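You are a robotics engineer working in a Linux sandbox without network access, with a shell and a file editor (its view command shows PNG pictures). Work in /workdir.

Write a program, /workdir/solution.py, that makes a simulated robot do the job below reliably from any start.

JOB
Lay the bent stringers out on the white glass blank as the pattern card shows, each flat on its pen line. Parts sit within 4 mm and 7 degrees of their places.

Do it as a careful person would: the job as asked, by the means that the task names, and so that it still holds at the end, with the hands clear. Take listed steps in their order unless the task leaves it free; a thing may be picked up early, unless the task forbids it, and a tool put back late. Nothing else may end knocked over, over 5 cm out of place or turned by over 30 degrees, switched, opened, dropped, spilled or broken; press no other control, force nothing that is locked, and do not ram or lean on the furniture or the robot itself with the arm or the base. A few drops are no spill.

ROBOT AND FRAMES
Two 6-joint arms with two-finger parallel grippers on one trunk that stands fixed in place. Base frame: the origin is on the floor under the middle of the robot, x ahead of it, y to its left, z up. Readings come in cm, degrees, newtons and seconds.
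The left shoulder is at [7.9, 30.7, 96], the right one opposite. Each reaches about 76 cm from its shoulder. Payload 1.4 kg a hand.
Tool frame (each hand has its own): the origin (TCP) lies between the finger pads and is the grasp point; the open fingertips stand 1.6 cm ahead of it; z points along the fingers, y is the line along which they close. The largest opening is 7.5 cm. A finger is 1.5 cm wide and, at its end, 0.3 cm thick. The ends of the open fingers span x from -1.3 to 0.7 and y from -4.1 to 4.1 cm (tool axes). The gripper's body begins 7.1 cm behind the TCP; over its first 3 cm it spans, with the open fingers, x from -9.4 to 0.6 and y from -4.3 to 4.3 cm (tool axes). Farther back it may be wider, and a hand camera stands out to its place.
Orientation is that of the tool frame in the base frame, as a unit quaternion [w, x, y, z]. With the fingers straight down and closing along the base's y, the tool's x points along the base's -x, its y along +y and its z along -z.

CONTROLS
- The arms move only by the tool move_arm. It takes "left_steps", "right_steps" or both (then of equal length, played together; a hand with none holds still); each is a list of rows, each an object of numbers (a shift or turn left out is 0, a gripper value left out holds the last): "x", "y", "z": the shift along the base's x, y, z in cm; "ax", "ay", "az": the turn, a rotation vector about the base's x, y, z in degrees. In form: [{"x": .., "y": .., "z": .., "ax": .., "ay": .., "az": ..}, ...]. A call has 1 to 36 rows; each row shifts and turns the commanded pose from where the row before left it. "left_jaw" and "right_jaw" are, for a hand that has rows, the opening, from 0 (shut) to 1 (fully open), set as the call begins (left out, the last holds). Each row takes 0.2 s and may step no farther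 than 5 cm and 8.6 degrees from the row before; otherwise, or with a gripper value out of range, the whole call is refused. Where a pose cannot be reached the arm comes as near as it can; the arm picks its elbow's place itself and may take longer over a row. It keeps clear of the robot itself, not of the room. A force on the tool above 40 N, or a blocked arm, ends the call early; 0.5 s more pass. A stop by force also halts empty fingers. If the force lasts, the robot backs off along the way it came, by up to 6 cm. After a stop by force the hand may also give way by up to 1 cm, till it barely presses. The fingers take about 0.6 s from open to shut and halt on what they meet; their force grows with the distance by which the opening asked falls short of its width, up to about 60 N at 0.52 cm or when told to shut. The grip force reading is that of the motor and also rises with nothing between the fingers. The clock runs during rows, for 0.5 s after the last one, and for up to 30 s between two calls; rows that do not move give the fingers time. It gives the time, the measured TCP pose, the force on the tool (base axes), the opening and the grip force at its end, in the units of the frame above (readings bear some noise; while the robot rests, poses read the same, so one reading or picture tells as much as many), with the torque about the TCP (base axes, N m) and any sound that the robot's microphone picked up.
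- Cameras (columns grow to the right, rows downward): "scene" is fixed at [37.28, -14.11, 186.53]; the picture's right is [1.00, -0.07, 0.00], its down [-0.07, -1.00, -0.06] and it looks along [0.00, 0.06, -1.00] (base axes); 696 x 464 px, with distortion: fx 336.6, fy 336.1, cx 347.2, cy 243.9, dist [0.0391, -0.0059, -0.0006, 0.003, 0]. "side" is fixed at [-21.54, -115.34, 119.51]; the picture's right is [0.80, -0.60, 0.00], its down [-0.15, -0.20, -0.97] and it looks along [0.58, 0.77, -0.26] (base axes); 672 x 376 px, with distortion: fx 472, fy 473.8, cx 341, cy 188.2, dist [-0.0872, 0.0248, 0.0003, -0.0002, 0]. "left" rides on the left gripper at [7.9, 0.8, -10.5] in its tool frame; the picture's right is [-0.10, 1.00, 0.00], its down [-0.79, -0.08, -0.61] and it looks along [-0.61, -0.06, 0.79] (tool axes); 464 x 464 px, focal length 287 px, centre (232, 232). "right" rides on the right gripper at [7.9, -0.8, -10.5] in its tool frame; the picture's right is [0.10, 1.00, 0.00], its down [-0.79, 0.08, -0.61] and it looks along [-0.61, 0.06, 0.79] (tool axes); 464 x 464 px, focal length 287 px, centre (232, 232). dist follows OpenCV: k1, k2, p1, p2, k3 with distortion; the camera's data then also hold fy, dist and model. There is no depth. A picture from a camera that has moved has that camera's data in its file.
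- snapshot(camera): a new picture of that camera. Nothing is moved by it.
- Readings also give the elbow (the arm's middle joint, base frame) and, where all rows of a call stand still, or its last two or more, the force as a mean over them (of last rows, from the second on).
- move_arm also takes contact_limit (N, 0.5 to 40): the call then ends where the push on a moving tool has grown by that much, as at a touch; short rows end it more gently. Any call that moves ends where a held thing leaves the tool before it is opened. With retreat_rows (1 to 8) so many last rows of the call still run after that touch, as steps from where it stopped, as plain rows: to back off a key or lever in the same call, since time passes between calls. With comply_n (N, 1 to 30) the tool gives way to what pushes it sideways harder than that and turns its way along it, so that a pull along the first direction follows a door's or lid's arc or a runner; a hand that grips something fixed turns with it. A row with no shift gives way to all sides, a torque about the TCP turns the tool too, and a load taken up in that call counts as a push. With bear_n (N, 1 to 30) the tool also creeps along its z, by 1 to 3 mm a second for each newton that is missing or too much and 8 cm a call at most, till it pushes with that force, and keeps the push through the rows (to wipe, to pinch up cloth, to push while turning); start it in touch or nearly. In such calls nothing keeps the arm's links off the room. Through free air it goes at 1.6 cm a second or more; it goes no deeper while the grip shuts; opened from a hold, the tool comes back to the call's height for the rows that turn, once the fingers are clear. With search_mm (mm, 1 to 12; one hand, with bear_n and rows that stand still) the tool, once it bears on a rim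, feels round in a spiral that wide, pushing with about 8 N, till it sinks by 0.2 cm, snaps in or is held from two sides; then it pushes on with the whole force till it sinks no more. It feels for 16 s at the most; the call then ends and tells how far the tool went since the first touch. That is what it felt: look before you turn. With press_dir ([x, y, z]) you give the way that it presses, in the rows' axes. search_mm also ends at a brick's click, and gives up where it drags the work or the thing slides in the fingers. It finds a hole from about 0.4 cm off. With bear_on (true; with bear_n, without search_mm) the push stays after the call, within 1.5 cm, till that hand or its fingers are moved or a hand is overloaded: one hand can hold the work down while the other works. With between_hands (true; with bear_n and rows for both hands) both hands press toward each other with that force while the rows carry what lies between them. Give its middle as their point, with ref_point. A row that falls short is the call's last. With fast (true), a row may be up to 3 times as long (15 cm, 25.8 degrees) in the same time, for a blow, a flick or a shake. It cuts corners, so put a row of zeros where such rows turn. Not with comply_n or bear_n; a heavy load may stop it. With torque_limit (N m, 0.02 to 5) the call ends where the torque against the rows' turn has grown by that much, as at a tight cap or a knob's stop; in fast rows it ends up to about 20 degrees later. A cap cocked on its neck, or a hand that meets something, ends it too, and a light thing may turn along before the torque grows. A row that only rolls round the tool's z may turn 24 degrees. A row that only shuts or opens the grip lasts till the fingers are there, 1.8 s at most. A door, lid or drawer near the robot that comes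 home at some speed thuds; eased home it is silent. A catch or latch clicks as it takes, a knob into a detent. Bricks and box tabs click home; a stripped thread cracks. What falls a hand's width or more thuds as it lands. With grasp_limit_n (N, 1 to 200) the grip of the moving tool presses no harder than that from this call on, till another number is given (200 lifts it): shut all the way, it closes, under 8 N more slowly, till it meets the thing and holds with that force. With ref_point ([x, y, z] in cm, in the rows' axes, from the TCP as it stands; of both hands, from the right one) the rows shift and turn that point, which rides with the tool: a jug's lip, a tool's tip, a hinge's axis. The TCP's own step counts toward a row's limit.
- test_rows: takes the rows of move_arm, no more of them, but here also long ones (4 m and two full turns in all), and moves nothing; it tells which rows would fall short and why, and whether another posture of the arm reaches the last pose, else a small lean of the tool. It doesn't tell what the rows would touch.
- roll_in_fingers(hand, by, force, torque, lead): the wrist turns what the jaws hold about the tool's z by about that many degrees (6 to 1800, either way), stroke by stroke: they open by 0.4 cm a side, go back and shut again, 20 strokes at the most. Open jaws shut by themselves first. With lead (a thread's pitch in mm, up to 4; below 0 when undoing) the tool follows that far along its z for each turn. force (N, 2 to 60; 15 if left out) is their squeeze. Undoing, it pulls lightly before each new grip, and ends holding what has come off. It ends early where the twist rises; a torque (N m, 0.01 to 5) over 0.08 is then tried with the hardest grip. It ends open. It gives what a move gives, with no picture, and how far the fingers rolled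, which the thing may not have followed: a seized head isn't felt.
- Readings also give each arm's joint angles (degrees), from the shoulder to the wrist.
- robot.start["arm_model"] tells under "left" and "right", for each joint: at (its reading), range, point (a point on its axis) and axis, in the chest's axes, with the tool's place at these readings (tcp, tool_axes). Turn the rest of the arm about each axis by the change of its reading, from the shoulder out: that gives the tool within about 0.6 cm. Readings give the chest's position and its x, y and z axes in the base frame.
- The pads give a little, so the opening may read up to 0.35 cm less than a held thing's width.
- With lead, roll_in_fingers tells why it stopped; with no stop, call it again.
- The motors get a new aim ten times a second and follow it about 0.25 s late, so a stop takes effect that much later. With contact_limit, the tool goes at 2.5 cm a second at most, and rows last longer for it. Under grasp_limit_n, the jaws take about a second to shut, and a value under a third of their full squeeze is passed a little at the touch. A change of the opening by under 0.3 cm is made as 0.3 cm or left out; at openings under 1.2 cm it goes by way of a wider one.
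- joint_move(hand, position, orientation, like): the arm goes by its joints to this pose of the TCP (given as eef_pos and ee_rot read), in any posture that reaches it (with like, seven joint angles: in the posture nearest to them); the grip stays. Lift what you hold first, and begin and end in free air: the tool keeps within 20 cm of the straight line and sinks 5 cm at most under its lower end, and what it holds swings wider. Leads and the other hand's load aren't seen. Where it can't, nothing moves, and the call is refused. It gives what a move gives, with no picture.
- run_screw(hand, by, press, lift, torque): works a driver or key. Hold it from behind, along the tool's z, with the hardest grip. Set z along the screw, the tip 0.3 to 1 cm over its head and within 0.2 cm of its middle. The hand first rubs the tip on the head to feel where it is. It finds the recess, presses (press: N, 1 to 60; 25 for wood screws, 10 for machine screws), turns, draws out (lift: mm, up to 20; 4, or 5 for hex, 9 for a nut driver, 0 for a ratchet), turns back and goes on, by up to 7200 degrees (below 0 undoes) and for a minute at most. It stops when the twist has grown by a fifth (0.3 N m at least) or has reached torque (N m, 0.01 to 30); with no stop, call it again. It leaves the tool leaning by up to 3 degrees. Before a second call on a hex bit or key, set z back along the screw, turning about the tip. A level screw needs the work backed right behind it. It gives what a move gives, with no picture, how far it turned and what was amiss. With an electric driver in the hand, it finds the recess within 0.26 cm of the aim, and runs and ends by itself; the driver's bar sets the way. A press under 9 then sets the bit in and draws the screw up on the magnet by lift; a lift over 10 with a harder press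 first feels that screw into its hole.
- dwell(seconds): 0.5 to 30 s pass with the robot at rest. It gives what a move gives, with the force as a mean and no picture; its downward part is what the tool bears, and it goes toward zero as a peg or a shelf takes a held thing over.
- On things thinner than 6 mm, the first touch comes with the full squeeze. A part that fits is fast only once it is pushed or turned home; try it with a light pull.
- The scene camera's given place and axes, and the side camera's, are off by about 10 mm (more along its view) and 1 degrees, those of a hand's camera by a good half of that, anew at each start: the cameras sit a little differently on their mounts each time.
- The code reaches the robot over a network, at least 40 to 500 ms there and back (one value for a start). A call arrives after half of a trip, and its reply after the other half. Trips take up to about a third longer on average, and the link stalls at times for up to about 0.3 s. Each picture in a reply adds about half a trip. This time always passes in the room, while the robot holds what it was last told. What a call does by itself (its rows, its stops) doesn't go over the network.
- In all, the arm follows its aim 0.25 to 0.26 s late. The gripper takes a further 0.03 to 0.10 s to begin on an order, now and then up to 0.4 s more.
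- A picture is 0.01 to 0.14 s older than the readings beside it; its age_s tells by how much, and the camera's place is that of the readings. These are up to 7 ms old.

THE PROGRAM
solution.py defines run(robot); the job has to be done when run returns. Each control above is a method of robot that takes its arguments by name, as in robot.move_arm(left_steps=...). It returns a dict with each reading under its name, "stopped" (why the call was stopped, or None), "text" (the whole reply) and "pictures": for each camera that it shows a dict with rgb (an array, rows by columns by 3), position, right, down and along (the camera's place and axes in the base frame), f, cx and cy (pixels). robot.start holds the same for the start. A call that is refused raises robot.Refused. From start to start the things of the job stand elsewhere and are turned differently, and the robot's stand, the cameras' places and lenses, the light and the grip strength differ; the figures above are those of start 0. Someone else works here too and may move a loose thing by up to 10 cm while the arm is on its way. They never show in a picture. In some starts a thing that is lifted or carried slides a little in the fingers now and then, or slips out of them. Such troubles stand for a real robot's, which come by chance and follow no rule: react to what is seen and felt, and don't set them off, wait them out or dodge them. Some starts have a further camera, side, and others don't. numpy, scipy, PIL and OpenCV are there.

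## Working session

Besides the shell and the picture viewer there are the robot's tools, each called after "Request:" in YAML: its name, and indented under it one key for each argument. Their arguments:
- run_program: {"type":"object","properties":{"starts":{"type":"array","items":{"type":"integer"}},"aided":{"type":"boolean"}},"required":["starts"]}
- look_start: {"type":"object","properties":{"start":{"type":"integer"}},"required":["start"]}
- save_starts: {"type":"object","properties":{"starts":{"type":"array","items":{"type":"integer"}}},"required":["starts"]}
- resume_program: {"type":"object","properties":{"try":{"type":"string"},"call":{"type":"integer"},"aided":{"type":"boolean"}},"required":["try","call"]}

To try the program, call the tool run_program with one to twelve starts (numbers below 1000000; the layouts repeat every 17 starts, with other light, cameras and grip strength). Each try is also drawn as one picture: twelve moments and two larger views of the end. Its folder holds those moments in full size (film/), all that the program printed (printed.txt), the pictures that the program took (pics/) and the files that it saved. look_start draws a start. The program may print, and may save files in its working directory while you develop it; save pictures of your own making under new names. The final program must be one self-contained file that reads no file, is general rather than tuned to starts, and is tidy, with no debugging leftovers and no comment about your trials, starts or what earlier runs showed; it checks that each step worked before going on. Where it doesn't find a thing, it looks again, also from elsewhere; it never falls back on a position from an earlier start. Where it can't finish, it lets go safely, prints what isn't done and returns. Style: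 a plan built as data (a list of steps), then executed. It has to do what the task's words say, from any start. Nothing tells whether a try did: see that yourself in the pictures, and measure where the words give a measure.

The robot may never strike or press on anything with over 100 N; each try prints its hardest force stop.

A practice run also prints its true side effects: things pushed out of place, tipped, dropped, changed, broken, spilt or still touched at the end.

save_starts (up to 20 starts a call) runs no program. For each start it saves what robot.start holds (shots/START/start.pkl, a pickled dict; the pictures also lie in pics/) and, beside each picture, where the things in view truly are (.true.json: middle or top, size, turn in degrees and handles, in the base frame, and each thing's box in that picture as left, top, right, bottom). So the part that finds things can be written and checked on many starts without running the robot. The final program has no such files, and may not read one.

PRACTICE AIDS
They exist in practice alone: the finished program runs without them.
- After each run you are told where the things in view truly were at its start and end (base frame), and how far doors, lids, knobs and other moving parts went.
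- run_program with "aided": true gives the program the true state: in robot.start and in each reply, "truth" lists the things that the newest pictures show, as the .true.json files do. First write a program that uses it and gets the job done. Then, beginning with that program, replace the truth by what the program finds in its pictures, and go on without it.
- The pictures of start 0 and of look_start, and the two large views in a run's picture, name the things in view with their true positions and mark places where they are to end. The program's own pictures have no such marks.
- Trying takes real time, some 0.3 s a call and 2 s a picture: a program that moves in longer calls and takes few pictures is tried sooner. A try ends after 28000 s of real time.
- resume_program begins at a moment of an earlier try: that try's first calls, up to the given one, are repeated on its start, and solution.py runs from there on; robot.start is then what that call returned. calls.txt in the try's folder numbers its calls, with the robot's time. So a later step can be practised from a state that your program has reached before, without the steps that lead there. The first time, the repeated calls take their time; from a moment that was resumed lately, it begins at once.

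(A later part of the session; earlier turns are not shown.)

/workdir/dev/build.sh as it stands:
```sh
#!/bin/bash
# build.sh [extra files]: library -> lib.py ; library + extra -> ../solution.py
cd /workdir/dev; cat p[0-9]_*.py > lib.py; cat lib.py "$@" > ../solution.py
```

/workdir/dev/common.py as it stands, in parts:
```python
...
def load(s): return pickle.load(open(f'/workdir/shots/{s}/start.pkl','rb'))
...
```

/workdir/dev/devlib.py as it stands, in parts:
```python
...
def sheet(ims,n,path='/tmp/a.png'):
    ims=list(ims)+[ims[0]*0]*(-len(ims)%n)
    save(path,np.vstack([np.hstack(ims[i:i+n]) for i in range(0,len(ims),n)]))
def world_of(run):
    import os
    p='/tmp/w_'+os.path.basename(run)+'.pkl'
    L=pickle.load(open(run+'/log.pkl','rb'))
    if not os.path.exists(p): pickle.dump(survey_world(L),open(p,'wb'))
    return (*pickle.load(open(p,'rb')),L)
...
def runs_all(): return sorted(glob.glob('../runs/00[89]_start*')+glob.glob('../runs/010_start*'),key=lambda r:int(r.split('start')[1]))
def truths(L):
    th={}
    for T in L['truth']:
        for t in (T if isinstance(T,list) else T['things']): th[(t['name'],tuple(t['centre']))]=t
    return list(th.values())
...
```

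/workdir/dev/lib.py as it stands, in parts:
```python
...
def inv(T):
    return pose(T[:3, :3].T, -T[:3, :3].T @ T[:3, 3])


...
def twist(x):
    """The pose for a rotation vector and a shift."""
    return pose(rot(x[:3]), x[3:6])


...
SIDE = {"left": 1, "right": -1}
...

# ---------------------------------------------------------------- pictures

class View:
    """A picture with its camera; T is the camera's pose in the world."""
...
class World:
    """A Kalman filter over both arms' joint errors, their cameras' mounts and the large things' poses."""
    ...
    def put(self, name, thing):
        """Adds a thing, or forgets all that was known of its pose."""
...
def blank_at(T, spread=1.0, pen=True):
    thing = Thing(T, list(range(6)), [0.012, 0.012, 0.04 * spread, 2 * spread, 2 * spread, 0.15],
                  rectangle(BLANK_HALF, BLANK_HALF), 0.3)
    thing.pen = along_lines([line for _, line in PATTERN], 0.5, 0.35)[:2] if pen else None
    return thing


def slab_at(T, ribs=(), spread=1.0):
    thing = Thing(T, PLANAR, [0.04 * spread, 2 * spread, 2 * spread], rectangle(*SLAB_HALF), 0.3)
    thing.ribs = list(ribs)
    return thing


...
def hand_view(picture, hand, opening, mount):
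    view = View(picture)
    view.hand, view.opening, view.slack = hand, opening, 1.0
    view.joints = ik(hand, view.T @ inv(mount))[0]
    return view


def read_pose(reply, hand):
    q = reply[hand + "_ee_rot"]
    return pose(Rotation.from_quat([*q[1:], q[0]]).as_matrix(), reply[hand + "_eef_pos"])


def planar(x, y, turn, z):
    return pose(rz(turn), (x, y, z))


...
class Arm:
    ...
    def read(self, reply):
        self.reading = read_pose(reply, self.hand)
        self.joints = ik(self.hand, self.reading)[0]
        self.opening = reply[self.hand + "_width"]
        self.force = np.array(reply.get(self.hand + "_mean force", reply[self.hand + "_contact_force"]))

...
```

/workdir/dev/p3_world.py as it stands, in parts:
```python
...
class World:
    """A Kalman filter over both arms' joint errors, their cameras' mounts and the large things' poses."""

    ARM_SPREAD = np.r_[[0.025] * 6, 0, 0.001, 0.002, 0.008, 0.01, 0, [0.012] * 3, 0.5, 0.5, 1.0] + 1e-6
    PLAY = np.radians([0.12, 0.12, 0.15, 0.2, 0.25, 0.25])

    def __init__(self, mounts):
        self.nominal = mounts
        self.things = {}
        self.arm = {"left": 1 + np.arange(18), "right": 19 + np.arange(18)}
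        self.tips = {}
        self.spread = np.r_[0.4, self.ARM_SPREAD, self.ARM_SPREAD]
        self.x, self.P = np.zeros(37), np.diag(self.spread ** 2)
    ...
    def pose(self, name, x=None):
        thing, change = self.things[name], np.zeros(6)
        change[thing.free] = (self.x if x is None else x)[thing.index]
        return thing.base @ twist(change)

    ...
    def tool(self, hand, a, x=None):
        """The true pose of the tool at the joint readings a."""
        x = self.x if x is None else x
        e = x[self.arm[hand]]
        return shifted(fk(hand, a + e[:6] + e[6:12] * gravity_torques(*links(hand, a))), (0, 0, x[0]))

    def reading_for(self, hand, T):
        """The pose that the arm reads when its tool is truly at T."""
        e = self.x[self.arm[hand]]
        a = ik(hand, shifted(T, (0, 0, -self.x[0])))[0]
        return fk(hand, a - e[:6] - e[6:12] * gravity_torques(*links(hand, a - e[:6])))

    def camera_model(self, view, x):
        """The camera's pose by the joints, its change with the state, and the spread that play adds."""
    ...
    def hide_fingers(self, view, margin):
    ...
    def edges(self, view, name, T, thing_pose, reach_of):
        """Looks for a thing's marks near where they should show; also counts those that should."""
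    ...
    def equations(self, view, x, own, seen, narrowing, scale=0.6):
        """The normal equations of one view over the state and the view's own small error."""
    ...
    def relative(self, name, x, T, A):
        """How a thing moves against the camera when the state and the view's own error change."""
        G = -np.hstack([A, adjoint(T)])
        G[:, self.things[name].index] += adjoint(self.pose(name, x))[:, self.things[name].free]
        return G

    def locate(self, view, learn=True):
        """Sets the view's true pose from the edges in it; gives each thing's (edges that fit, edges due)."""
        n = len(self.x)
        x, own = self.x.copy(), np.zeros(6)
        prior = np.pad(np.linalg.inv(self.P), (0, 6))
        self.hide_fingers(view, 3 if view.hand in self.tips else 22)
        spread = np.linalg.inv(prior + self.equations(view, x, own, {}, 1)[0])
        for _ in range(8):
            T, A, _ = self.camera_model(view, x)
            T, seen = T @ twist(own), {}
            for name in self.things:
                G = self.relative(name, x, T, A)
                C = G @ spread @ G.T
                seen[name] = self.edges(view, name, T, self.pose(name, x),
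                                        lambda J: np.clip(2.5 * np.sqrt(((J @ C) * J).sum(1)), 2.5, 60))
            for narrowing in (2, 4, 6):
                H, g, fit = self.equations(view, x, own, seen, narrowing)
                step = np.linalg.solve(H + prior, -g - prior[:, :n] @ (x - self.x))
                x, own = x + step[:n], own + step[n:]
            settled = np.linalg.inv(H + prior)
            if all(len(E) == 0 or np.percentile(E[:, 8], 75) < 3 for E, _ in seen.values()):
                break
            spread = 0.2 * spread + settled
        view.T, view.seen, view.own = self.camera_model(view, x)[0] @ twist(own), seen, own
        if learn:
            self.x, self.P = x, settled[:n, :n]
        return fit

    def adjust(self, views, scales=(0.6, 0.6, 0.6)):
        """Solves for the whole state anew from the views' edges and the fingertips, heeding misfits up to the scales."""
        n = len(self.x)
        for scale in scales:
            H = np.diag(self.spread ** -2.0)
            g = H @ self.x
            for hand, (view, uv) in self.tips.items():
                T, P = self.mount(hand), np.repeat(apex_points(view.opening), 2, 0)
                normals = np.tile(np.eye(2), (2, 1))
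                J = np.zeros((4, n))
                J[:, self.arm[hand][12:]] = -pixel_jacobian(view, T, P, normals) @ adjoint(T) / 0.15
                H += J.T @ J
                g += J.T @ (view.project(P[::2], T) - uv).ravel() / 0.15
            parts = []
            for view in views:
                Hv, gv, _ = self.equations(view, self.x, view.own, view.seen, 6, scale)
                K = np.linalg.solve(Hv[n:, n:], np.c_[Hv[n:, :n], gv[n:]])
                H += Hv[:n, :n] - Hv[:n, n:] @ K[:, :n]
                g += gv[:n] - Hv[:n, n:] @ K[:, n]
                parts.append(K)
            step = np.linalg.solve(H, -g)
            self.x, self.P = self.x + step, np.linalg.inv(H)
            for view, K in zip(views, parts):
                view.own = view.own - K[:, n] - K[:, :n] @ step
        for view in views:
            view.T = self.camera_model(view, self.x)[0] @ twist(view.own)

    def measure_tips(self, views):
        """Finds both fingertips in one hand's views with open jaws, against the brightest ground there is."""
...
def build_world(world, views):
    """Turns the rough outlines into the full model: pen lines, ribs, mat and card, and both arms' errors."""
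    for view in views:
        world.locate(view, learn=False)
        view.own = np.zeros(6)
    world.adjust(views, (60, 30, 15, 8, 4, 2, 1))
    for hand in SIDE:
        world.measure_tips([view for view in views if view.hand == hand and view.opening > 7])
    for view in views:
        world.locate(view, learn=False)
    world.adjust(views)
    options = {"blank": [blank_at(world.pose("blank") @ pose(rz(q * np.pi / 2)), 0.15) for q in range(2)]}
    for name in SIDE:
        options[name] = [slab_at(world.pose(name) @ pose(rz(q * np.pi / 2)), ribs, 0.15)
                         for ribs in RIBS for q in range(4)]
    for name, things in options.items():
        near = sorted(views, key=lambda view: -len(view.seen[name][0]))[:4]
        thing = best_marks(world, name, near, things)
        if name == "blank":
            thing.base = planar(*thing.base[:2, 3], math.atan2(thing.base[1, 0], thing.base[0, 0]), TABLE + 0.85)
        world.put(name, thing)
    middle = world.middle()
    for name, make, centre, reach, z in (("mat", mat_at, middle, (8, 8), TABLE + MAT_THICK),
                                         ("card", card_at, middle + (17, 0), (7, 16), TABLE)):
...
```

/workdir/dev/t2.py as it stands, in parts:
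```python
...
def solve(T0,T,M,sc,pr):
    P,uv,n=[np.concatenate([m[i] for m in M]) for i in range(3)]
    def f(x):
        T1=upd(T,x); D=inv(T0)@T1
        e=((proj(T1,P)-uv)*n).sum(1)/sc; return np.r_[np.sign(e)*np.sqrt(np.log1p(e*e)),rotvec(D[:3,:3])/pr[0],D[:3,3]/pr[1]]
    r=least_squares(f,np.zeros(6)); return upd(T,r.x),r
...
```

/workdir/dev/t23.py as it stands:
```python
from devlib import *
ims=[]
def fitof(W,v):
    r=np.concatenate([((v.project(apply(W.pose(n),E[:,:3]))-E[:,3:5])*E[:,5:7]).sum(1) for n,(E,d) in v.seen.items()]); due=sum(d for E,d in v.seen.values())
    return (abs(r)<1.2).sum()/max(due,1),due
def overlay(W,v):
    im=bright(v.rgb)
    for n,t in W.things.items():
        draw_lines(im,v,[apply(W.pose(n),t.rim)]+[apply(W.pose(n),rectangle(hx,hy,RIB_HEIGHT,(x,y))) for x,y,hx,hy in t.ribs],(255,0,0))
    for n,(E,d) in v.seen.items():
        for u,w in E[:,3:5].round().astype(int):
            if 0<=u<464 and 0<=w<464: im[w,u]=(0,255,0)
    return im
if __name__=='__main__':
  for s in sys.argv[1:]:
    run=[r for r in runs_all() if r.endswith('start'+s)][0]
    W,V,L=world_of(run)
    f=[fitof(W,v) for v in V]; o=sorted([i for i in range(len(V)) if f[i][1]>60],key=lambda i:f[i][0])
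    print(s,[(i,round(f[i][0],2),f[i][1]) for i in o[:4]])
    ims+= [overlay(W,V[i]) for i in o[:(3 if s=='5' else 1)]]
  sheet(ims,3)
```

View /tmp/a.png

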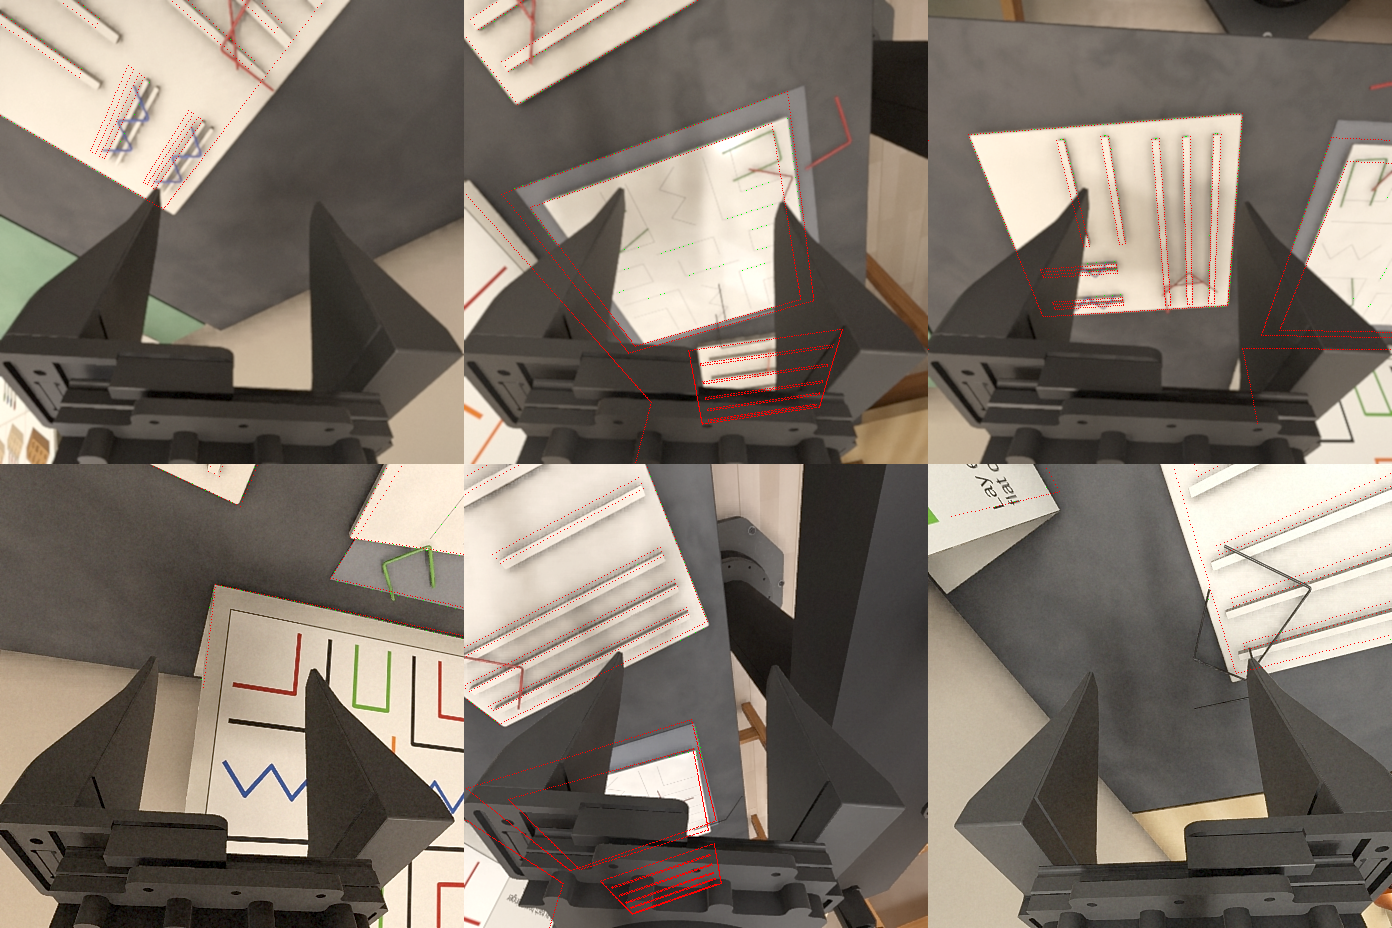

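```bash
cd /workdir/dev && export OMP_NUM_THREADS=1 OPENBLAS_NUM_THREADS=1 && python - <<'E'
s=open('p3_world.py').read()
a=s.index("    def locate(self, view"); b=s.index("    def adjust(self")
s=s[:a]+'''    def settle(self, view, x, own, seen, narrowings):
        """Solves for the state and the view's own error from the edges seen."""
        n = len(x)
        prior = np.pad(np.linalg.inv(self.P), (0, 6))
        for narrowing in narrowings:
            H, g, fit = self.equations(view, x, own, seen, narrowing)
            step = np.linalg.solve(H + prior, -g - prior[:, :n] @ (x - self.x))
            x, own = x + step[:n], own + step[n:]
        return x, own, np.linalg.inv(H + prior), fit

    def follow(self, view):
        """Seeks the edges ever more narrowly, as the view's pose gets surer."""
        x, own, spread, _ = self.settle(view, self.x, np.zeros(6), {}, (1,))
        for _ in range(8):
            T, A, _ = self.camera_model(view, x)
            T, seen = T @ twist(own), {}
            for name in self.things:
                G = self.relative(name, x, T, A)
                C = G @ spread @ G.T
                seen[name] = self.edges(view, name, T, self.pose(name, x),
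                                        lambda J: np.clip(2.5 * np.sqrt(((J @ C) * J).sum(1)), 2.5, 60))
            x, own, settled, fit = self.settle(view, x, own, seen, (2, 4, 6))
            if all(len(E) == 0 or np.percentile(E[:, 8], 75) < 3 for E, _ in seen.values()):
                break
            spread = 0.2 * spread + settled
        return np.sum(list(fit.values()), 0), x, own, seen

    def locate(self, view, learn=True):
        """Sets the view's true pose from the edges in it; gives each thing's (edges that fit, edges due)."""
        self.hide_fingers(view, 3 if view.hand in self.tips else 22)
        best = None
        for view.slack in (1.0, 3.0, 7.0):
            found = self.follow(view)
            if best is None or found[0][0] > 1.1 * best[0][0] + 6:
                best = found
            if best[0][0] >= 0.8 * best[0][1] - 6:
                break
        view.slack, view.seen = 1.0, best[3]
        x, view.own, settled, fit = self.settle(view, *best[1:], (6,))
        view.T = self.camera_model(view, x)[0] @ twist(view.own)
        if learn:
            self.x, self.P = x, settled[:len(x), :len(x)]
        return fit

'''+s[b:]
open('p3_world.py','w').write(s)
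E
./build.sh; rm /tmp/w_*.pkl; python t18.py
```

```text
009_start0 14s tips=2  blank [-0.09 -0.92] -1.2 z0.06 tilt[ 0.34 -0.05] left [ 0.51 -0.91] -1.6 right [-0.68 -0.86] -1.4 card [-7.22 -1.54] -1.5 mat True fit 0.67 0.88
009_start1 13s tips=2  blank [0.49 1.21] 2.0 z0.06 tilt[0.71 0.04] left [-0.46  1.25] 1.2 right [1.28 1.27] 1.7 card [-6.64  1.78] 2.4 mat True fit 0.39 0.91
009_start2 15s tips=2  blank [1.1 0.3] 0.8 z0.12 tilt[ 0.93 -0.11] left [0.8  0.28] 0.7 right [1.44 0.3 ] 0.8 card [-5.88  0.28] 1.0 mat True fit 0.67 0.94
009_start3 15s tips=2  blank [-0.94 -0.59] -1.0 z0.06 tilt[ 0.42 -0.02] left [-0.51 -0.54] -1.1 right [-1.45 -0.57] -0.8 card [-8.33 -0.94] -0.5 mat True fit 0.60 0.85
009_start4 15s tips=2  blank [-1.49  0.15] 0.1 z0.09 tilt[ 0.67 -0.01] left [-1.37  0.13] 0.2 right [-1.77  0.2 ] -0.2 card [-8.74  0.04] -0.0 mat True fit 0.66 0.87
009_start5 22s tips=2  blank [-1.33 -0.5 ] -0.6 z0.07 tilt[0.52 0.11] left [-1.06 -0.5 ] -1.0 right [-2.63 -0.55] -0.9 card [-8.48 -0.7 ] -0.2 mat True fit 0.36 0.77
009_start6 14s tips=2  blank [-0.79  0.63] 1.2 z0.06 tilt[ 0.43 -0.07] left [-1.41  0.57] 0.7 right [-0.31  0.61] 0.9 card [-7.89  1.29] 1.1 mat True fit 0.14 0.92
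009_start7 14s tips=2  blank [0.61 0.14] 0.4 z0.06 tilt[0.37 0.03] left [0.38 0.12] 0.3 right [0.81 0.17] 0.8 card [-6.48  0.14] 0.7 mat True fit 0.62 0.91
008_start8 14s tips=2  blank [-0.56 -0.08] 0.6 z0.04 tilt[-0.53 -0.25] left [-0.74 -0.09] 0.3 right [-0.41 -0.02] 0.1 card [-7.88  0.03] 0.2 mat True fit 0.71 0.89
010_start9 15s tips=2  blank [0.88 1.42] 1.7 z0.15 tilt[ 0.31 -0.87] left [-0.26  1.43] 1.4 right [1.59 1.67] 1.2 card [-6.54  2.2 ] 1.4 mat True fit 0.73 0.90
010_start10 12s tips=2  blank [0.34 0.24] 0.0 z0.01 tilt[-0.42 -0.45] left [0.14 0.24] 1.0 right [0.62 0.34] 0.9 card [-6.84  0.51] 0.9 mat True fit 0.66 0.86
010_start11 11s tips=2  blank [-0.6   0.18] 0.6 z0.09 tilt[ 0.4  -0.06] left [-0.77  0.16] -0.1 right [-0.47  0.24] 0.5 card [-7.62  0.24] 0.3 mat True fit 0.82 0.93
010_start12 13s tips=2  blank [-0.41  0.74] 1.4 z0.02 tilt[0.52 0.01] left [-1.48  0.66] 1.3 right [0.18 0.66] 1.6 card [-7.58  1.12] 1.1 mat True fit 0.60 0.91
008_start13 13s tips=2  blank [ 0.53 -0.05] -0.0 z0.07 tilt[ 0.19 -0.01] left [ 0.6  -0.05] -0.5 right [ 0.57 -0.01] -0.1 card [-6.53  0.15] -0.5 mat True fit 0.73 0.94
010_start14 15s tips=2  blank [ 0.59 -0.82] -0.5 z0.06 tilt[ 0.37 -0.02] left [ 1.06 -0.81] -0.5 right [-0.01 -0.73] -0.6 card [-6.5  -1.18] -1.5 mat True fit 0.52 0.88
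010_start15 12s tips=2  blank [-0.28  0.19] 0.9 z0.08 tilt[ 0.48 -0.05] left [-0.61  0.23] 1.1 right [0.05 0.31] 1.0 card [-7.48  0.48] 0.4 mat True fit 0.71 0.92
010_start16 12s tips=2  blank [-0.04  1.01] 1.4 z0.09 tilt[0.34 0.  ] left [-1.1   1.09] 2.0 right [0.77 1.18] 1.9 card [-7.17  1.74] 1.5 mat True fit 0.72 0.93
```

```bash
cd /workdir/dev && export OMP_NUM_THREADS=1 OPENBLAS_NUM_THREADS=1 && cat > t24.py <<'E'
from t23 import *
for run in runs_all():
    W,V,L=world_of(run)
    for h in SIDE:
        e=W.x[W.arm[h]]; o=np.array([v.own for v in V if v.hand==h])
        print(run[8:],h[0],np.degrees(e[:6]).round(1),(e[7:11]*1000).round(1),np.degrees(e[12:15]).round(1),e[15:].round(2),'own',np.degrees(o[:,:3].std(0)).round(2),o[:,3:].std(0).round(2))
L=pickle.load(open('../runs/009_start5/log.pkl','rb'))
mounts={h:inv(read_pose(L['start'],h))@View(L['start']['pictures'][h]).T for h in SIDE}
W=World(mounts); l,b,r=L['layout']; print(L['layout'],[(x['name'],x['centre']) for x in truths(L) if 'slab' in x['name'] or 'blank' in x['name']])
W.put('blank',blank_at(planar(b[0],b[1],b[2]-np.pi/2,74.85),pen=False))
for n,q in (('left',l),('right',r)): W.put(n,slab_at(planar(q[0],q[1],q[2]-np.pi/2,75)))
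V=[hand_view(e['pic'],e['h'],e['w'],mounts[e['h']]) for e in L['views']]
for v in V: W.locate(v,False)
sheet([cv2.resize(overlay(W,v),None,fx=.75,fy=.75,interpolation=cv2.INTER_AREA) for v in V[15:27]],4)
E
python t24.py
```

```text
009_start0 l [-1.8 -0.5  0.1 -2.2  1.3 -0. ] [0.7 0.3 6.  0. ] [0.2 0.  0.1] [-0.41  0.28  0.21] own [0.08 0.17 0.08] [0.05 0.03 0.04]
009_start0 r [ 0.3 -0.  -0.2  1.  -3.1  1.4] [0.6 0.8 9.  1.8] [-0.3 -0.6 -0. ] [ 0.01  0.27 -0.  ] own [0.21 0.16 0.08] [0.05 0.06 0.03]
009_start1 l [1.3 0.  0.6 0.2 1.2 0.8] [ 0.   1.3  8.5 -3.5] [-0.5 -0.6 -0.5] [-0.65  0.59  0.18] own [0.12 0.21 0.11] [0.06 0.03 0.06]
009_start1 r [ 2.3 -2.1  1.9 -5.6 -0.1  2.5] [ 1.6  0.8 -7.5  1.9] [-0.1 -0.3  0.1] [-0.06  0.13  0.23] own [0.17 0.24 0.22] [0.08 0.06 0.07]
009_start2 l [ 1.4 -0.1 -0.2 -1.6 -2.7 -2.6] [0.5 0.1 4.1 2.6] [ 0.5  0.1 -0.5] [ 0.1  -0.31  0.01] own [0.16 0.17 0.1 ] [0.05 0.05 0.06]
009_start2 r [ 0.8 -1.   0.1 -3.4 -0.2  3.6] [ 1.   0.4  3.7 -0.7] [ 0.1  0.3 -0.4] [-0.55 -0.53  0.02] own [0.13 0.2  0.1 ] [0.06 0.04 0.06]
009_start3 l [-0.7 -1.4  0.6 -0.1 -0.7  0.5] [ 1.4  0.9  8.  -3.3] [-0.   0.6 -0.4] [-0.27 -0.71  0.25] own [0.18 0.17 0.12] [0.07 0.06 0.05]
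009_start3 r [-1.8 -0.7  0.2  2.5  1.9 -0.5] [ 0.8  1.1  6.6 -0.9] [-0.3  0.2 -0.2] [-0.26  0.57 -0.83] own [0.14 0.14 0.09] [0.03 0.03 0.05]
009_start4 l [ 0.7 -0.8  0.3  2.5 -1.9 -4.2] [ 1.2  1.4 10.3  2.4] [-0.  -0.4 -0.4] [ 0.26 -0.32  0.36] own [0.2  0.12 0.1 ] [0.03 0.05 0.04]
009_start4 r [-0.9 -0.7  0.5  3.1  1.6 -3.6] [ 1.2  1.2  4.9 -1.6] [ 0.  -0.4 -0.2] [ 0.05  0.43 -0.22] own [0.19 0.18 0.12] [0.04 0.04 0.05]
009_start5 l [-0.1 -1.1 -0.2  2.5 -0.5  4.6] [ 1.3  0.8  7.9 -0.3] [-0.5 -0.   0.5] [0.09 0.05 0.81] own [0.17 0.13 0.09] [0.03 0.04 0.05]
009_start5 r [-1.2 -0.2 -0.5  6.2  0.7 -1.9] [ 0.3  1.8 22.4 -3.8] [-0.3 -0.5 -0.1] [-0.22  0.27  0.35] own [0.32 0.37 0.11] [0.07 0.06 0.08]
009_start6 l [ 1.8 -0.4 -0.1  3.5 -1.8  3.1] [  1.    0.9  13.3 -10.1] [ 0.1 -0.3 -0.1] [-0.49  0.1   0.35] own [0.25 0.25 0.11] [0.08 0.07 0.06]
009_start6 r [ 0.7 -1.2  0.4  0.4  0.4 -0.2] [ 1.1  0.8  7.  -2.7] [ 0.4  0.3 -0.5] [ 0.27 -0.07  0.97] own [0.16 0.18 0.13] [0.04 0.05 0.05]
009_start7 l [ 0.1 -1.2  0.5 -1.7  0.  -0.8] [ 1.2  0.7  3.5 -3.1] [-0.2  0.2  0. ] [0.24 0.07 0.9 ] own [0.12 0.18 0.08] [0.05 0.04 0.05]
009_start7 r [ 0.7 -0.8  0.  -1.7 -0.6  2. ] [ 1.   0.1  3.1 -3.1] [-0.1 -0.1 -0. ] [-0.01 -0.16  0.37] own [0.1  0.18 0.08] [0.05 0.03 0.05]
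008_start8 l [ 0.6 -0.6  0.4  1.1 -1.6 -0.9] [1.2 0.7 8.8 5.1] [-0.4  0.  -0.1] [ 0.02  0.23 -1.31] own [0.14 0.18 0.09] [0.04 0.04 0.05]
008_start8 r [ 0.5 -0.3 -0.2  1.  -0.8  2.3] [ 0.6  0.8  6.7 -1. ] [-0.2 -0.3  0.2] [-0.2   0.53  1.37] own [0.11 0.15 0.08] [0.03 0.03 0.02]
010_start9 l [ 2.  -0.4  0.2  1.2  0.4 -2.1] [ 0.8  1.5 10.4 -1.4] [-0.5 -0.2 -0. ] [-0.11 -0.41 -0.6 ] own [0.21 0.17 0.13] [0.06 0.06 0.05]
010_start9 r [ 1.5 -1.7  0.8 -4.1  0.9 -3.3] [ 1.6  0.7 -2.1 -5.4] [ 0.4 -0.3 -0.5] [-0.03  0.3  -0.69] own [0.18 0.16 0.09] [0.04 0.04 0.06]
010_start10 l [ 0.3 -0.2 -0.4  0.3  0.3  0.5] [0.4 0.2 7.4 0.4] [ 0.6 -0.7  0.1] [-0.08  0.14 -0.64] own [0.1  0.15 0.09] [0.04 0.03 0.04]
010_start10 r [ 0.6 -1.   0.1 -1.4 -0.5 -1. ] [ 1.1  0.3  1.8 -2.6] [0.2 0.1 0.8] [ 0.27  0.38 -0.3 ] own [0.08 0.15 0.07] [0.04 0.02 0.03]
010_start11 l [ 0.5 -1.2  0.8  0.9 -0.7 -0.6] [1.1 1.5 5.8 1.4] [-0.1  0.3  0.4] [0.43 0.37 0.69] own [0.18 0.21 0.13] [0.06 0.06 0.06]
010_start11 r [ 0.8 -0.8  0.5  0.6 -1.9 -3. ] [ 0.6  0.8  7.5 -0.7] [ 0.1  0.2 -0.4] [-0.49  0.03  0.12] own [0.09 0.17 0.1 ] [0.06 0.03 0.05]
010_start12 l [ 1.8 -0.7  0.4  3.1 -0.3  1.5] [1.  1.6 8.6 2.7] [-0.2  0.3  0.1] [0.36 0.36 0.6 ] own [0.21 0.15 0.14] [0.04 0.06 0.05]
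010_start12 r [ 0.8 -0.8  0.  -0.   0.9 -0.9] [ 1.   0.3  4.7 -3.1] [-0.7  0.5  0.2] [ 0.24  0.43 -0.15] own [0.13 0.19 0.09] [0.03 0.03 0.04]
008_start13 l [-0.5 -0.9  0.5 -2.   1.2  1.1] [0.8 0.5 4.2 0.7] [-0.2 -0.3  0.2] [-0.19  0.23  0.33] own [0.1  0.16 0.07] [0.04 0.04 0.04]
008_start13 r [ 0.4 -0.6  0.3 -1.5 -1.   0.6] [ 0.8  0.3  4.8 -2.4] [ 0.1  0.2 -0.4] [ 0.07 -0.09  0.09] own [0.11 0.21 0.1 ] [0.05 0.02 0.06]
010_start14 l [-1.3 -1.3  0.2 -3.1  0.7  0.4] [ 1.4  0.6  4.9 -0.3] [-0.3  0.1 -0.2] [-0.11  0.02 -0.56] own [0.14 0.19 0.09] [0.07 0.06 0.06]
010_start14 r [-0.6 -0.5  0.  -0.6 -1.4 -2.2] [0.6 0.6 7.1 2.1] [ 0.3 -0.9 -0. ] [ 0.11 -0.5   0.53] own [0.1  0.16 0.08] [0.05 0.03 0.04]
010_start15 l [ 1.3 -1.3  0.8  0.7 -2.6 -2. ] [1.9 0.9 8.7 1.1] [-0.1 -0.7  0.3] [ 0.56 -0.19 -0.2 ] own [0.17 0.22 0.14] [0.05 0.06 0.06]
010_start15 r [ 0.7 -0.7  0.1  0.1 -1.  -1.9] [ 0.9  0.7  9.9 -1.8] [0.2 0.4 0.3] [-0.36  0.27 -0.24] own [0.11 0.17 0.1 ] [0.03 0.02 0.05]
010_start16 l [ 1.  -0.7  0.8  1.8  2.1  0.2] [ 0.6  1.1  7.7 -2.1] [ 0.2  0.1 -0. ] [-0.38 -0.26  0.96] own [0.11 0.18 0.09] [0.06 0.04 0.04]
010_start16 r [ 1.1 -0.9  0.3 -1.6  2.2  1.7] [ 1.3  0.1  1.3 -1.8] [-0.   0.5 -0.4] [-0.23 -0.44 -0.19] own [0.11 0.15 0.1 ] [0.05 0.03 0.04]
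[(np.float64(41.43958642849961), np.float64(27.97402369868057), np.float64(-0.2181661564992912)), (np.float64(44.33333333333228), np.float64(-1.3333333333344513), np.float64(0.0)), (np.float64(42.66281057257692), np.float64(-33.46467300072412), np.float64(0.1308996938995747))] [('white glass blank', [43.5, -2.5, 74.5]), ('ribbed cooling slab', [42.4, -33.7, 74.8]), ('ribbed cooling slab', [40.3, 25.7, 74.8])]
```

View /tmp/a.png

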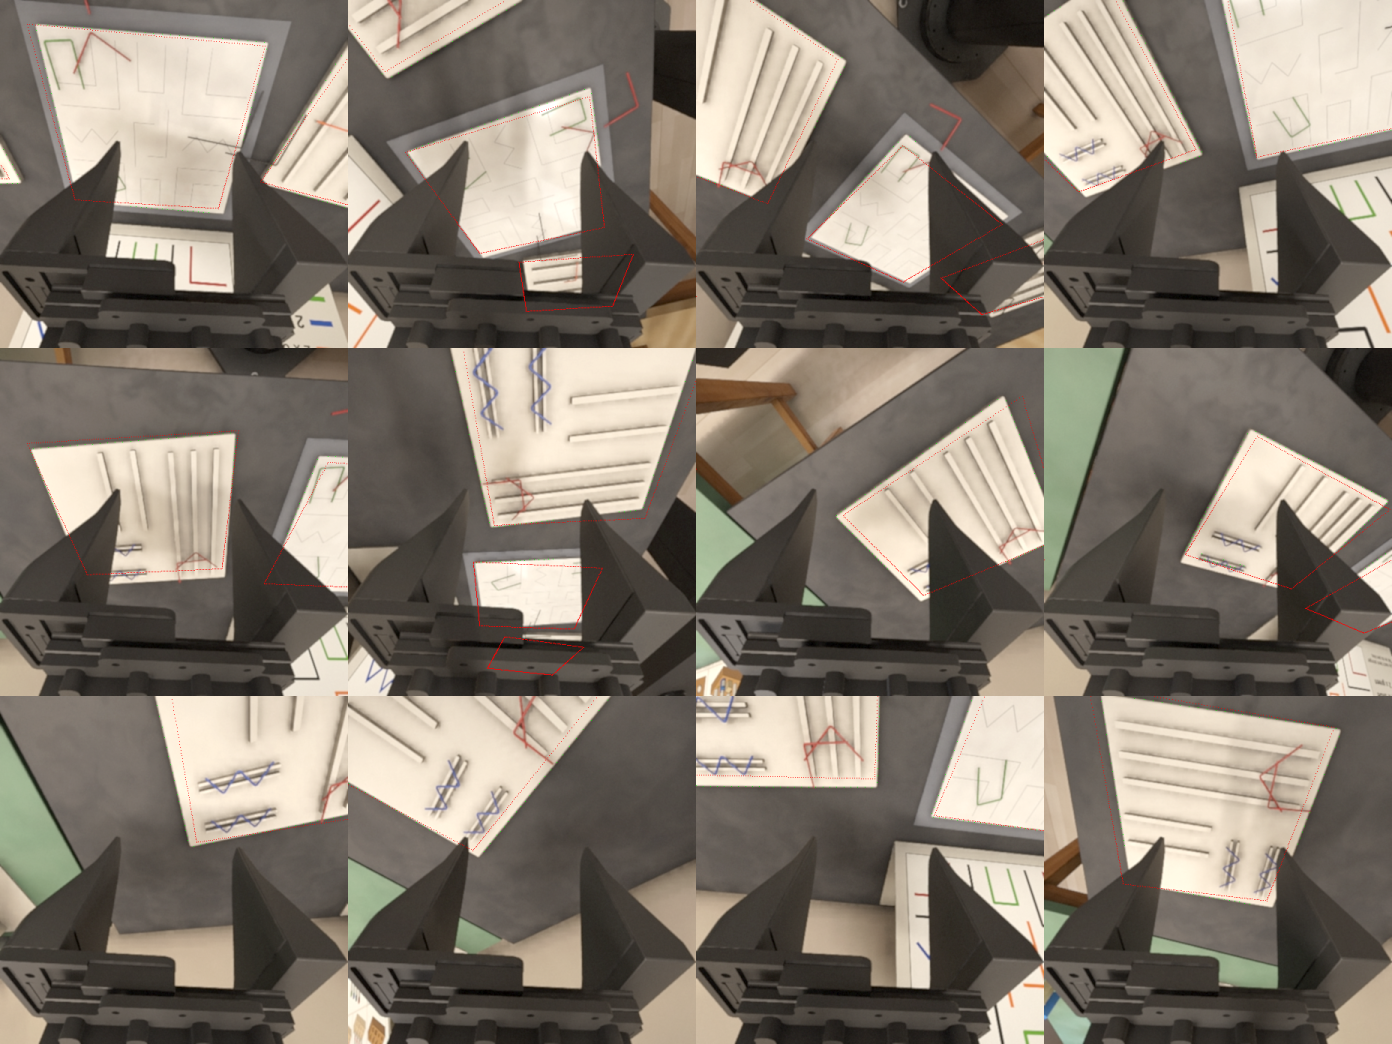

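```bash
cd /workdir/dev && export OMP_NUM_THREADS=1 OPENBLAS_NUM_THREADS=1 && python - <<'E'
s=open('p3_world.py').read()
s=s.replace("""    ARM_SPREAD = np.r_[[0.025] * 6, 0, 0.001, 0.002, 0.008, 0.01, 0, [0.012] * 3, 0.5, 0.5, 1.0] + 1e-6
""","""    ARM_SPREAD = np.r_[np.radians([1.4, 0.9, 0.9, 3, 2, 3]), 0, 0.0006, 0.0007, 0.004, 0.004, 0, [0.01] * 3, 0.45, 0.45, 0.7] + 1e-6
    SAG = np.array([0, 0.001, 0.0008, 0.0065, 0.0, 0])
""")
s=s.replace("a + e[:6] + e[6:12] * gravity","a + e[:6] + (self.SAG + e[6:12]) * gravity")
s=s.replace("a - e[:6] - e[6:12] * gravity","a - e[:6] - (self.SAG + e[6:12]) * gravity")
a=s.index("    for view in views:\n        world.locate(view, learn=False)\n        view.own"); b=s.index("    options = {\"blank\"")
s=s[:a]+'''    for hand in SIDE:
        world.measure_tips([view for view in views if view.hand == hand and view.opening > 7])
    world.adjust([])
    for doubt in (1.0, 0.5, 0.15):
        world.P = np.diag((doubt * world.spread) ** 2)
        for view in views:
            world.locate(view, learn=False, slacks=(1.0,))
            view.own = np.zeros(6)
        world.adjust(views, (60 * doubt, 30 * doubt, 15 * doubt, 4, 2, 1))
'''+s[b:]
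s=s.replace("def locate(self, view, learn=True):","def locate(self, view, learn=True, slacks=(1.0, 3.0, 7.0)):").replace("for view.slack in (1.0, 3.0, 7.0):","for view.slack in slacks:")
open('p3_world.py','w').write(s)
E
./build.sh; rm /tmp/w_*.pkl; python t18.py
```

```text
009_start0 15s tips=2  blank [-0.14 -0.99] -1.3 z0.06 tilt[ 0.35 -0.04] left [ 0.5  -0.98] -1.7 right [-0.78 -0.93] -1.5 card [-7.29 -1.55] -1.8 mat True fit 0.67 0.90
009_start1 15s tips=2  blank [0.53 1.42] 2.4 z0.06 tilt[0.71 0.03] left [-0.6   1.47] 1.5 right [1.47 1.48] 2.1 card [-6.63  2.1 ] 2.8 mat True fit 0.47 0.92
009_start2 14s tips=2  blank [1.11 0.35] 0.9 z0.12 tilt[ 0.94 -0.11] left [0.78 0.33] 0.8 right [1.47 0.34] 0.9 card [-5.88  0.35] 1.1 mat True fit 0.67 0.94
009_start3 16s tips=2  blank [-0.93 -0.63] -1.0 z0.06 tilt[ 0.42 -0.01] left [-0.46 -0.59] -1.2 right [-1.47 -0.62] -0.9 card [-8.28 -0.85] -0.9 mat True fit 0.60 0.85
009_start4 14s tips=2  blank [-1.48  0.12] -0.0 z0.08 tilt[ 0.67 -0.02] left [-1.32  0.11] 0.1 right [-1.8   0.18] -0.3 card [-8.74 -0.01] -0.1 mat True fit 0.69 0.87
009_start5 18s tips=2  blank [-1.68 -0.68] -1.3 z0.06 tilt[0.68 0.2 ] left [-1.12 -0.68] -1.5 right [-2.49 -0.64] -1.5 card [-8.76 -1.04] -0.9 mat True fit 0.37 0.76
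009_start6 12s tips=2  blank [-0.78  0.67] 1.2 z0.06 tilt[ 0.43 -0.07] left [-1.45  0.61] 0.8 right [-0.27  0.65] 0.9 card [-7.89  0.97] 1.3 mat True fit 0.12 0.92
009_start7 16s tips=2  blank [0.63 0.13] 0.4 z0.06 tilt[0.37 0.02] left [0.4  0.11] 0.3 right [0.82 0.15] 0.8 card [-6.46  0.12] 0.7 mat True fit 0.62 0.91
008_start8 14s tips=2  blank [-0.56 -0.09] 0.6 z0.03 tilt[-0.53 -0.25] left [-0.73 -0.09] 0.3 right [-0.43 -0.03] 0.0 card [-7.87  0.11] 0.1 mat True fit 0.71 0.91
010_start9 13s tips=2  blank [1.01 1.58] 1.9 z0.15 tilt[ 0.3  -0.87] left [-0.27  1.6 ] 1.7 right [1.83 1.85] 1.4 card [-6.45  2.49] 1.7 mat True fit 0.66 0.90
010_start10 13s tips=2  blank [0.34 0.31] 0.1 z0.01 tilt[-0.41 -0.46] left [0.09 0.31] 1.1 right [0.66 0.4 ] 1.0 card [-6.85  0.62] 1.0 mat True fit 0.66 0.86
010_start11 13s tips=2  blank [-0.57  0.2 ] 0.6 z0.09 tilt[ 0.4  -0.05] left [-0.74  0.17] -0.1 right [-0.44  0.25] 0.5 card [-7.55  0.33] 0.1 mat True fit 0.82 0.93
010_start12 13s tips=2  blank [-0.42  0.84] 1.6 z0.02 tilt[ 0.55 -0.01] left [-1.54  0.73] 1.5 right [0.25 0.74] 1.8 card [-7.6   1.26] 1.3 mat True fit 0.76 0.90
008_start13 14s tips=2  blank [ 0.53 -0.09] -0.1 z0.07 tilt[ 0.19 -0.01] left [ 0.63 -0.08] -0.6 right [ 0.53 -0.04] -0.1 card [-6.52  0.1 ] -0.6 mat True fit 0.71 0.94
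010_start14 17s tips=2  blank [ 0.6  -0.89] -0.6 z0.06 tilt[ 0.36 -0.02] left [ 1.12 -0.87] -0.6 right [-0.06 -0.79] -0.7 card [-6.48 -1.26] -1.6 mat True fit 0.52 0.88
010_start15 13s tips=2  blank [-0.26  0.17] 0.9 z0.08 tilt[ 0.49 -0.05] left [-0.56  0.21] 1.0 right [0.03 0.29] 1.0 card [-7.46  0.45] 0.3 mat True fit 0.70 0.92
010_start16 13s tips=2  blank [-0.04  1.03] 1.5 z0.09 tilt[ 0.34 -0.01] left [-1.13  1.11] 2.1 right [0.79 1.2 ] 2.0 card [-7.17  1.75] 1.5 mat True fit 0.74 0.93
```

```bash
cd /workdir/dev && export OMP_NUM_THREADS=1 OPENBLAS_NUM_THREADS=1 && cat > t25.py <<'E'
from t23 import *
W,V,L=world_of('../runs/009_start5')
for h in SIDE:
    e=W.x[W.arm[h]]; o=np.array([v.own for v in V if v.hand==h])
    print(h[0],np.degrees(e[:6]).round(1),(e[7:11]*1000).round(1),np.degrees(e[12:15]).round(1),e[15:].round(2),'own',np.degrees(o[:,:3].std(0)).round(2),o[:,3:].std(0).round(2))
print([round(fitof(W,v)[0],2) for v in V]); print(V[0].f,V[20].f,V[20].centre,{k:v for k,v in L['views'][20]['pic'].items() if k!='rgb'},W.x[0])
sheet([overlay(W,v) for v in [V[i] for i in (15,16,19,20,21,26)]],3)
E
python t25.py
```

```text
l [-0.4 -1.7 -0.8  3.5 -0.5  4.5] [ 0.5 -0.   1.5 -0. ] [-0.5 -0.2  0.5] [0.12 0.05 0.81] own [0.21 0.17 0.1 ] [0.04 0.05 0.06]
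r [-1.5 -0.2 -2.   8.2  1.  -2.1] [-0.2 -0.   6.9 -0.8] [-0.  -0.5 -0. ] [-0.22  0.32  0.36] own [0.34 0.3  0.1 ] [0.07 0.07 0.1 ]
[np.float64(0.9), np.float64(0.79), np.float64(0.66), np.float64(0.94), np.float64(0.68), np.float64(0.78), np.float64(0.65), np.float64(0.85), np.float64(0.61), np.float64(0.91), np.float64(0.96), np.float64(0.87), np.float64(0.7), np.float64(0.71), np.float64(0.84), np.float64(0.81), np.float64(0.76), np.float64(0.79), np.float64(0.88), np.float64(0.63), np.float64(0.77), np.float64(0.65), np.float64(0.66), np.float64(0.94), np.float64(0.37), np.float64(0.72), np.float64(0.64), np.float64(0.79), np.float64(0.73), np.float64(0.67)]
[287. 287.] [287. 287.] [231.5 231.5] {'position': array([ 49.79, -40.75,  98.77]), 'right': array([-1.  , -0.09, -0.01]), 'down': array([-0.07,  0.79,  0.61]), 'along': array([-0.05,  0.61, -0.79]), 'f': 287.0, 'cx': 232.0, 'cy': 232.0, 'age_s': 0.106} -0.9109664105766505
```

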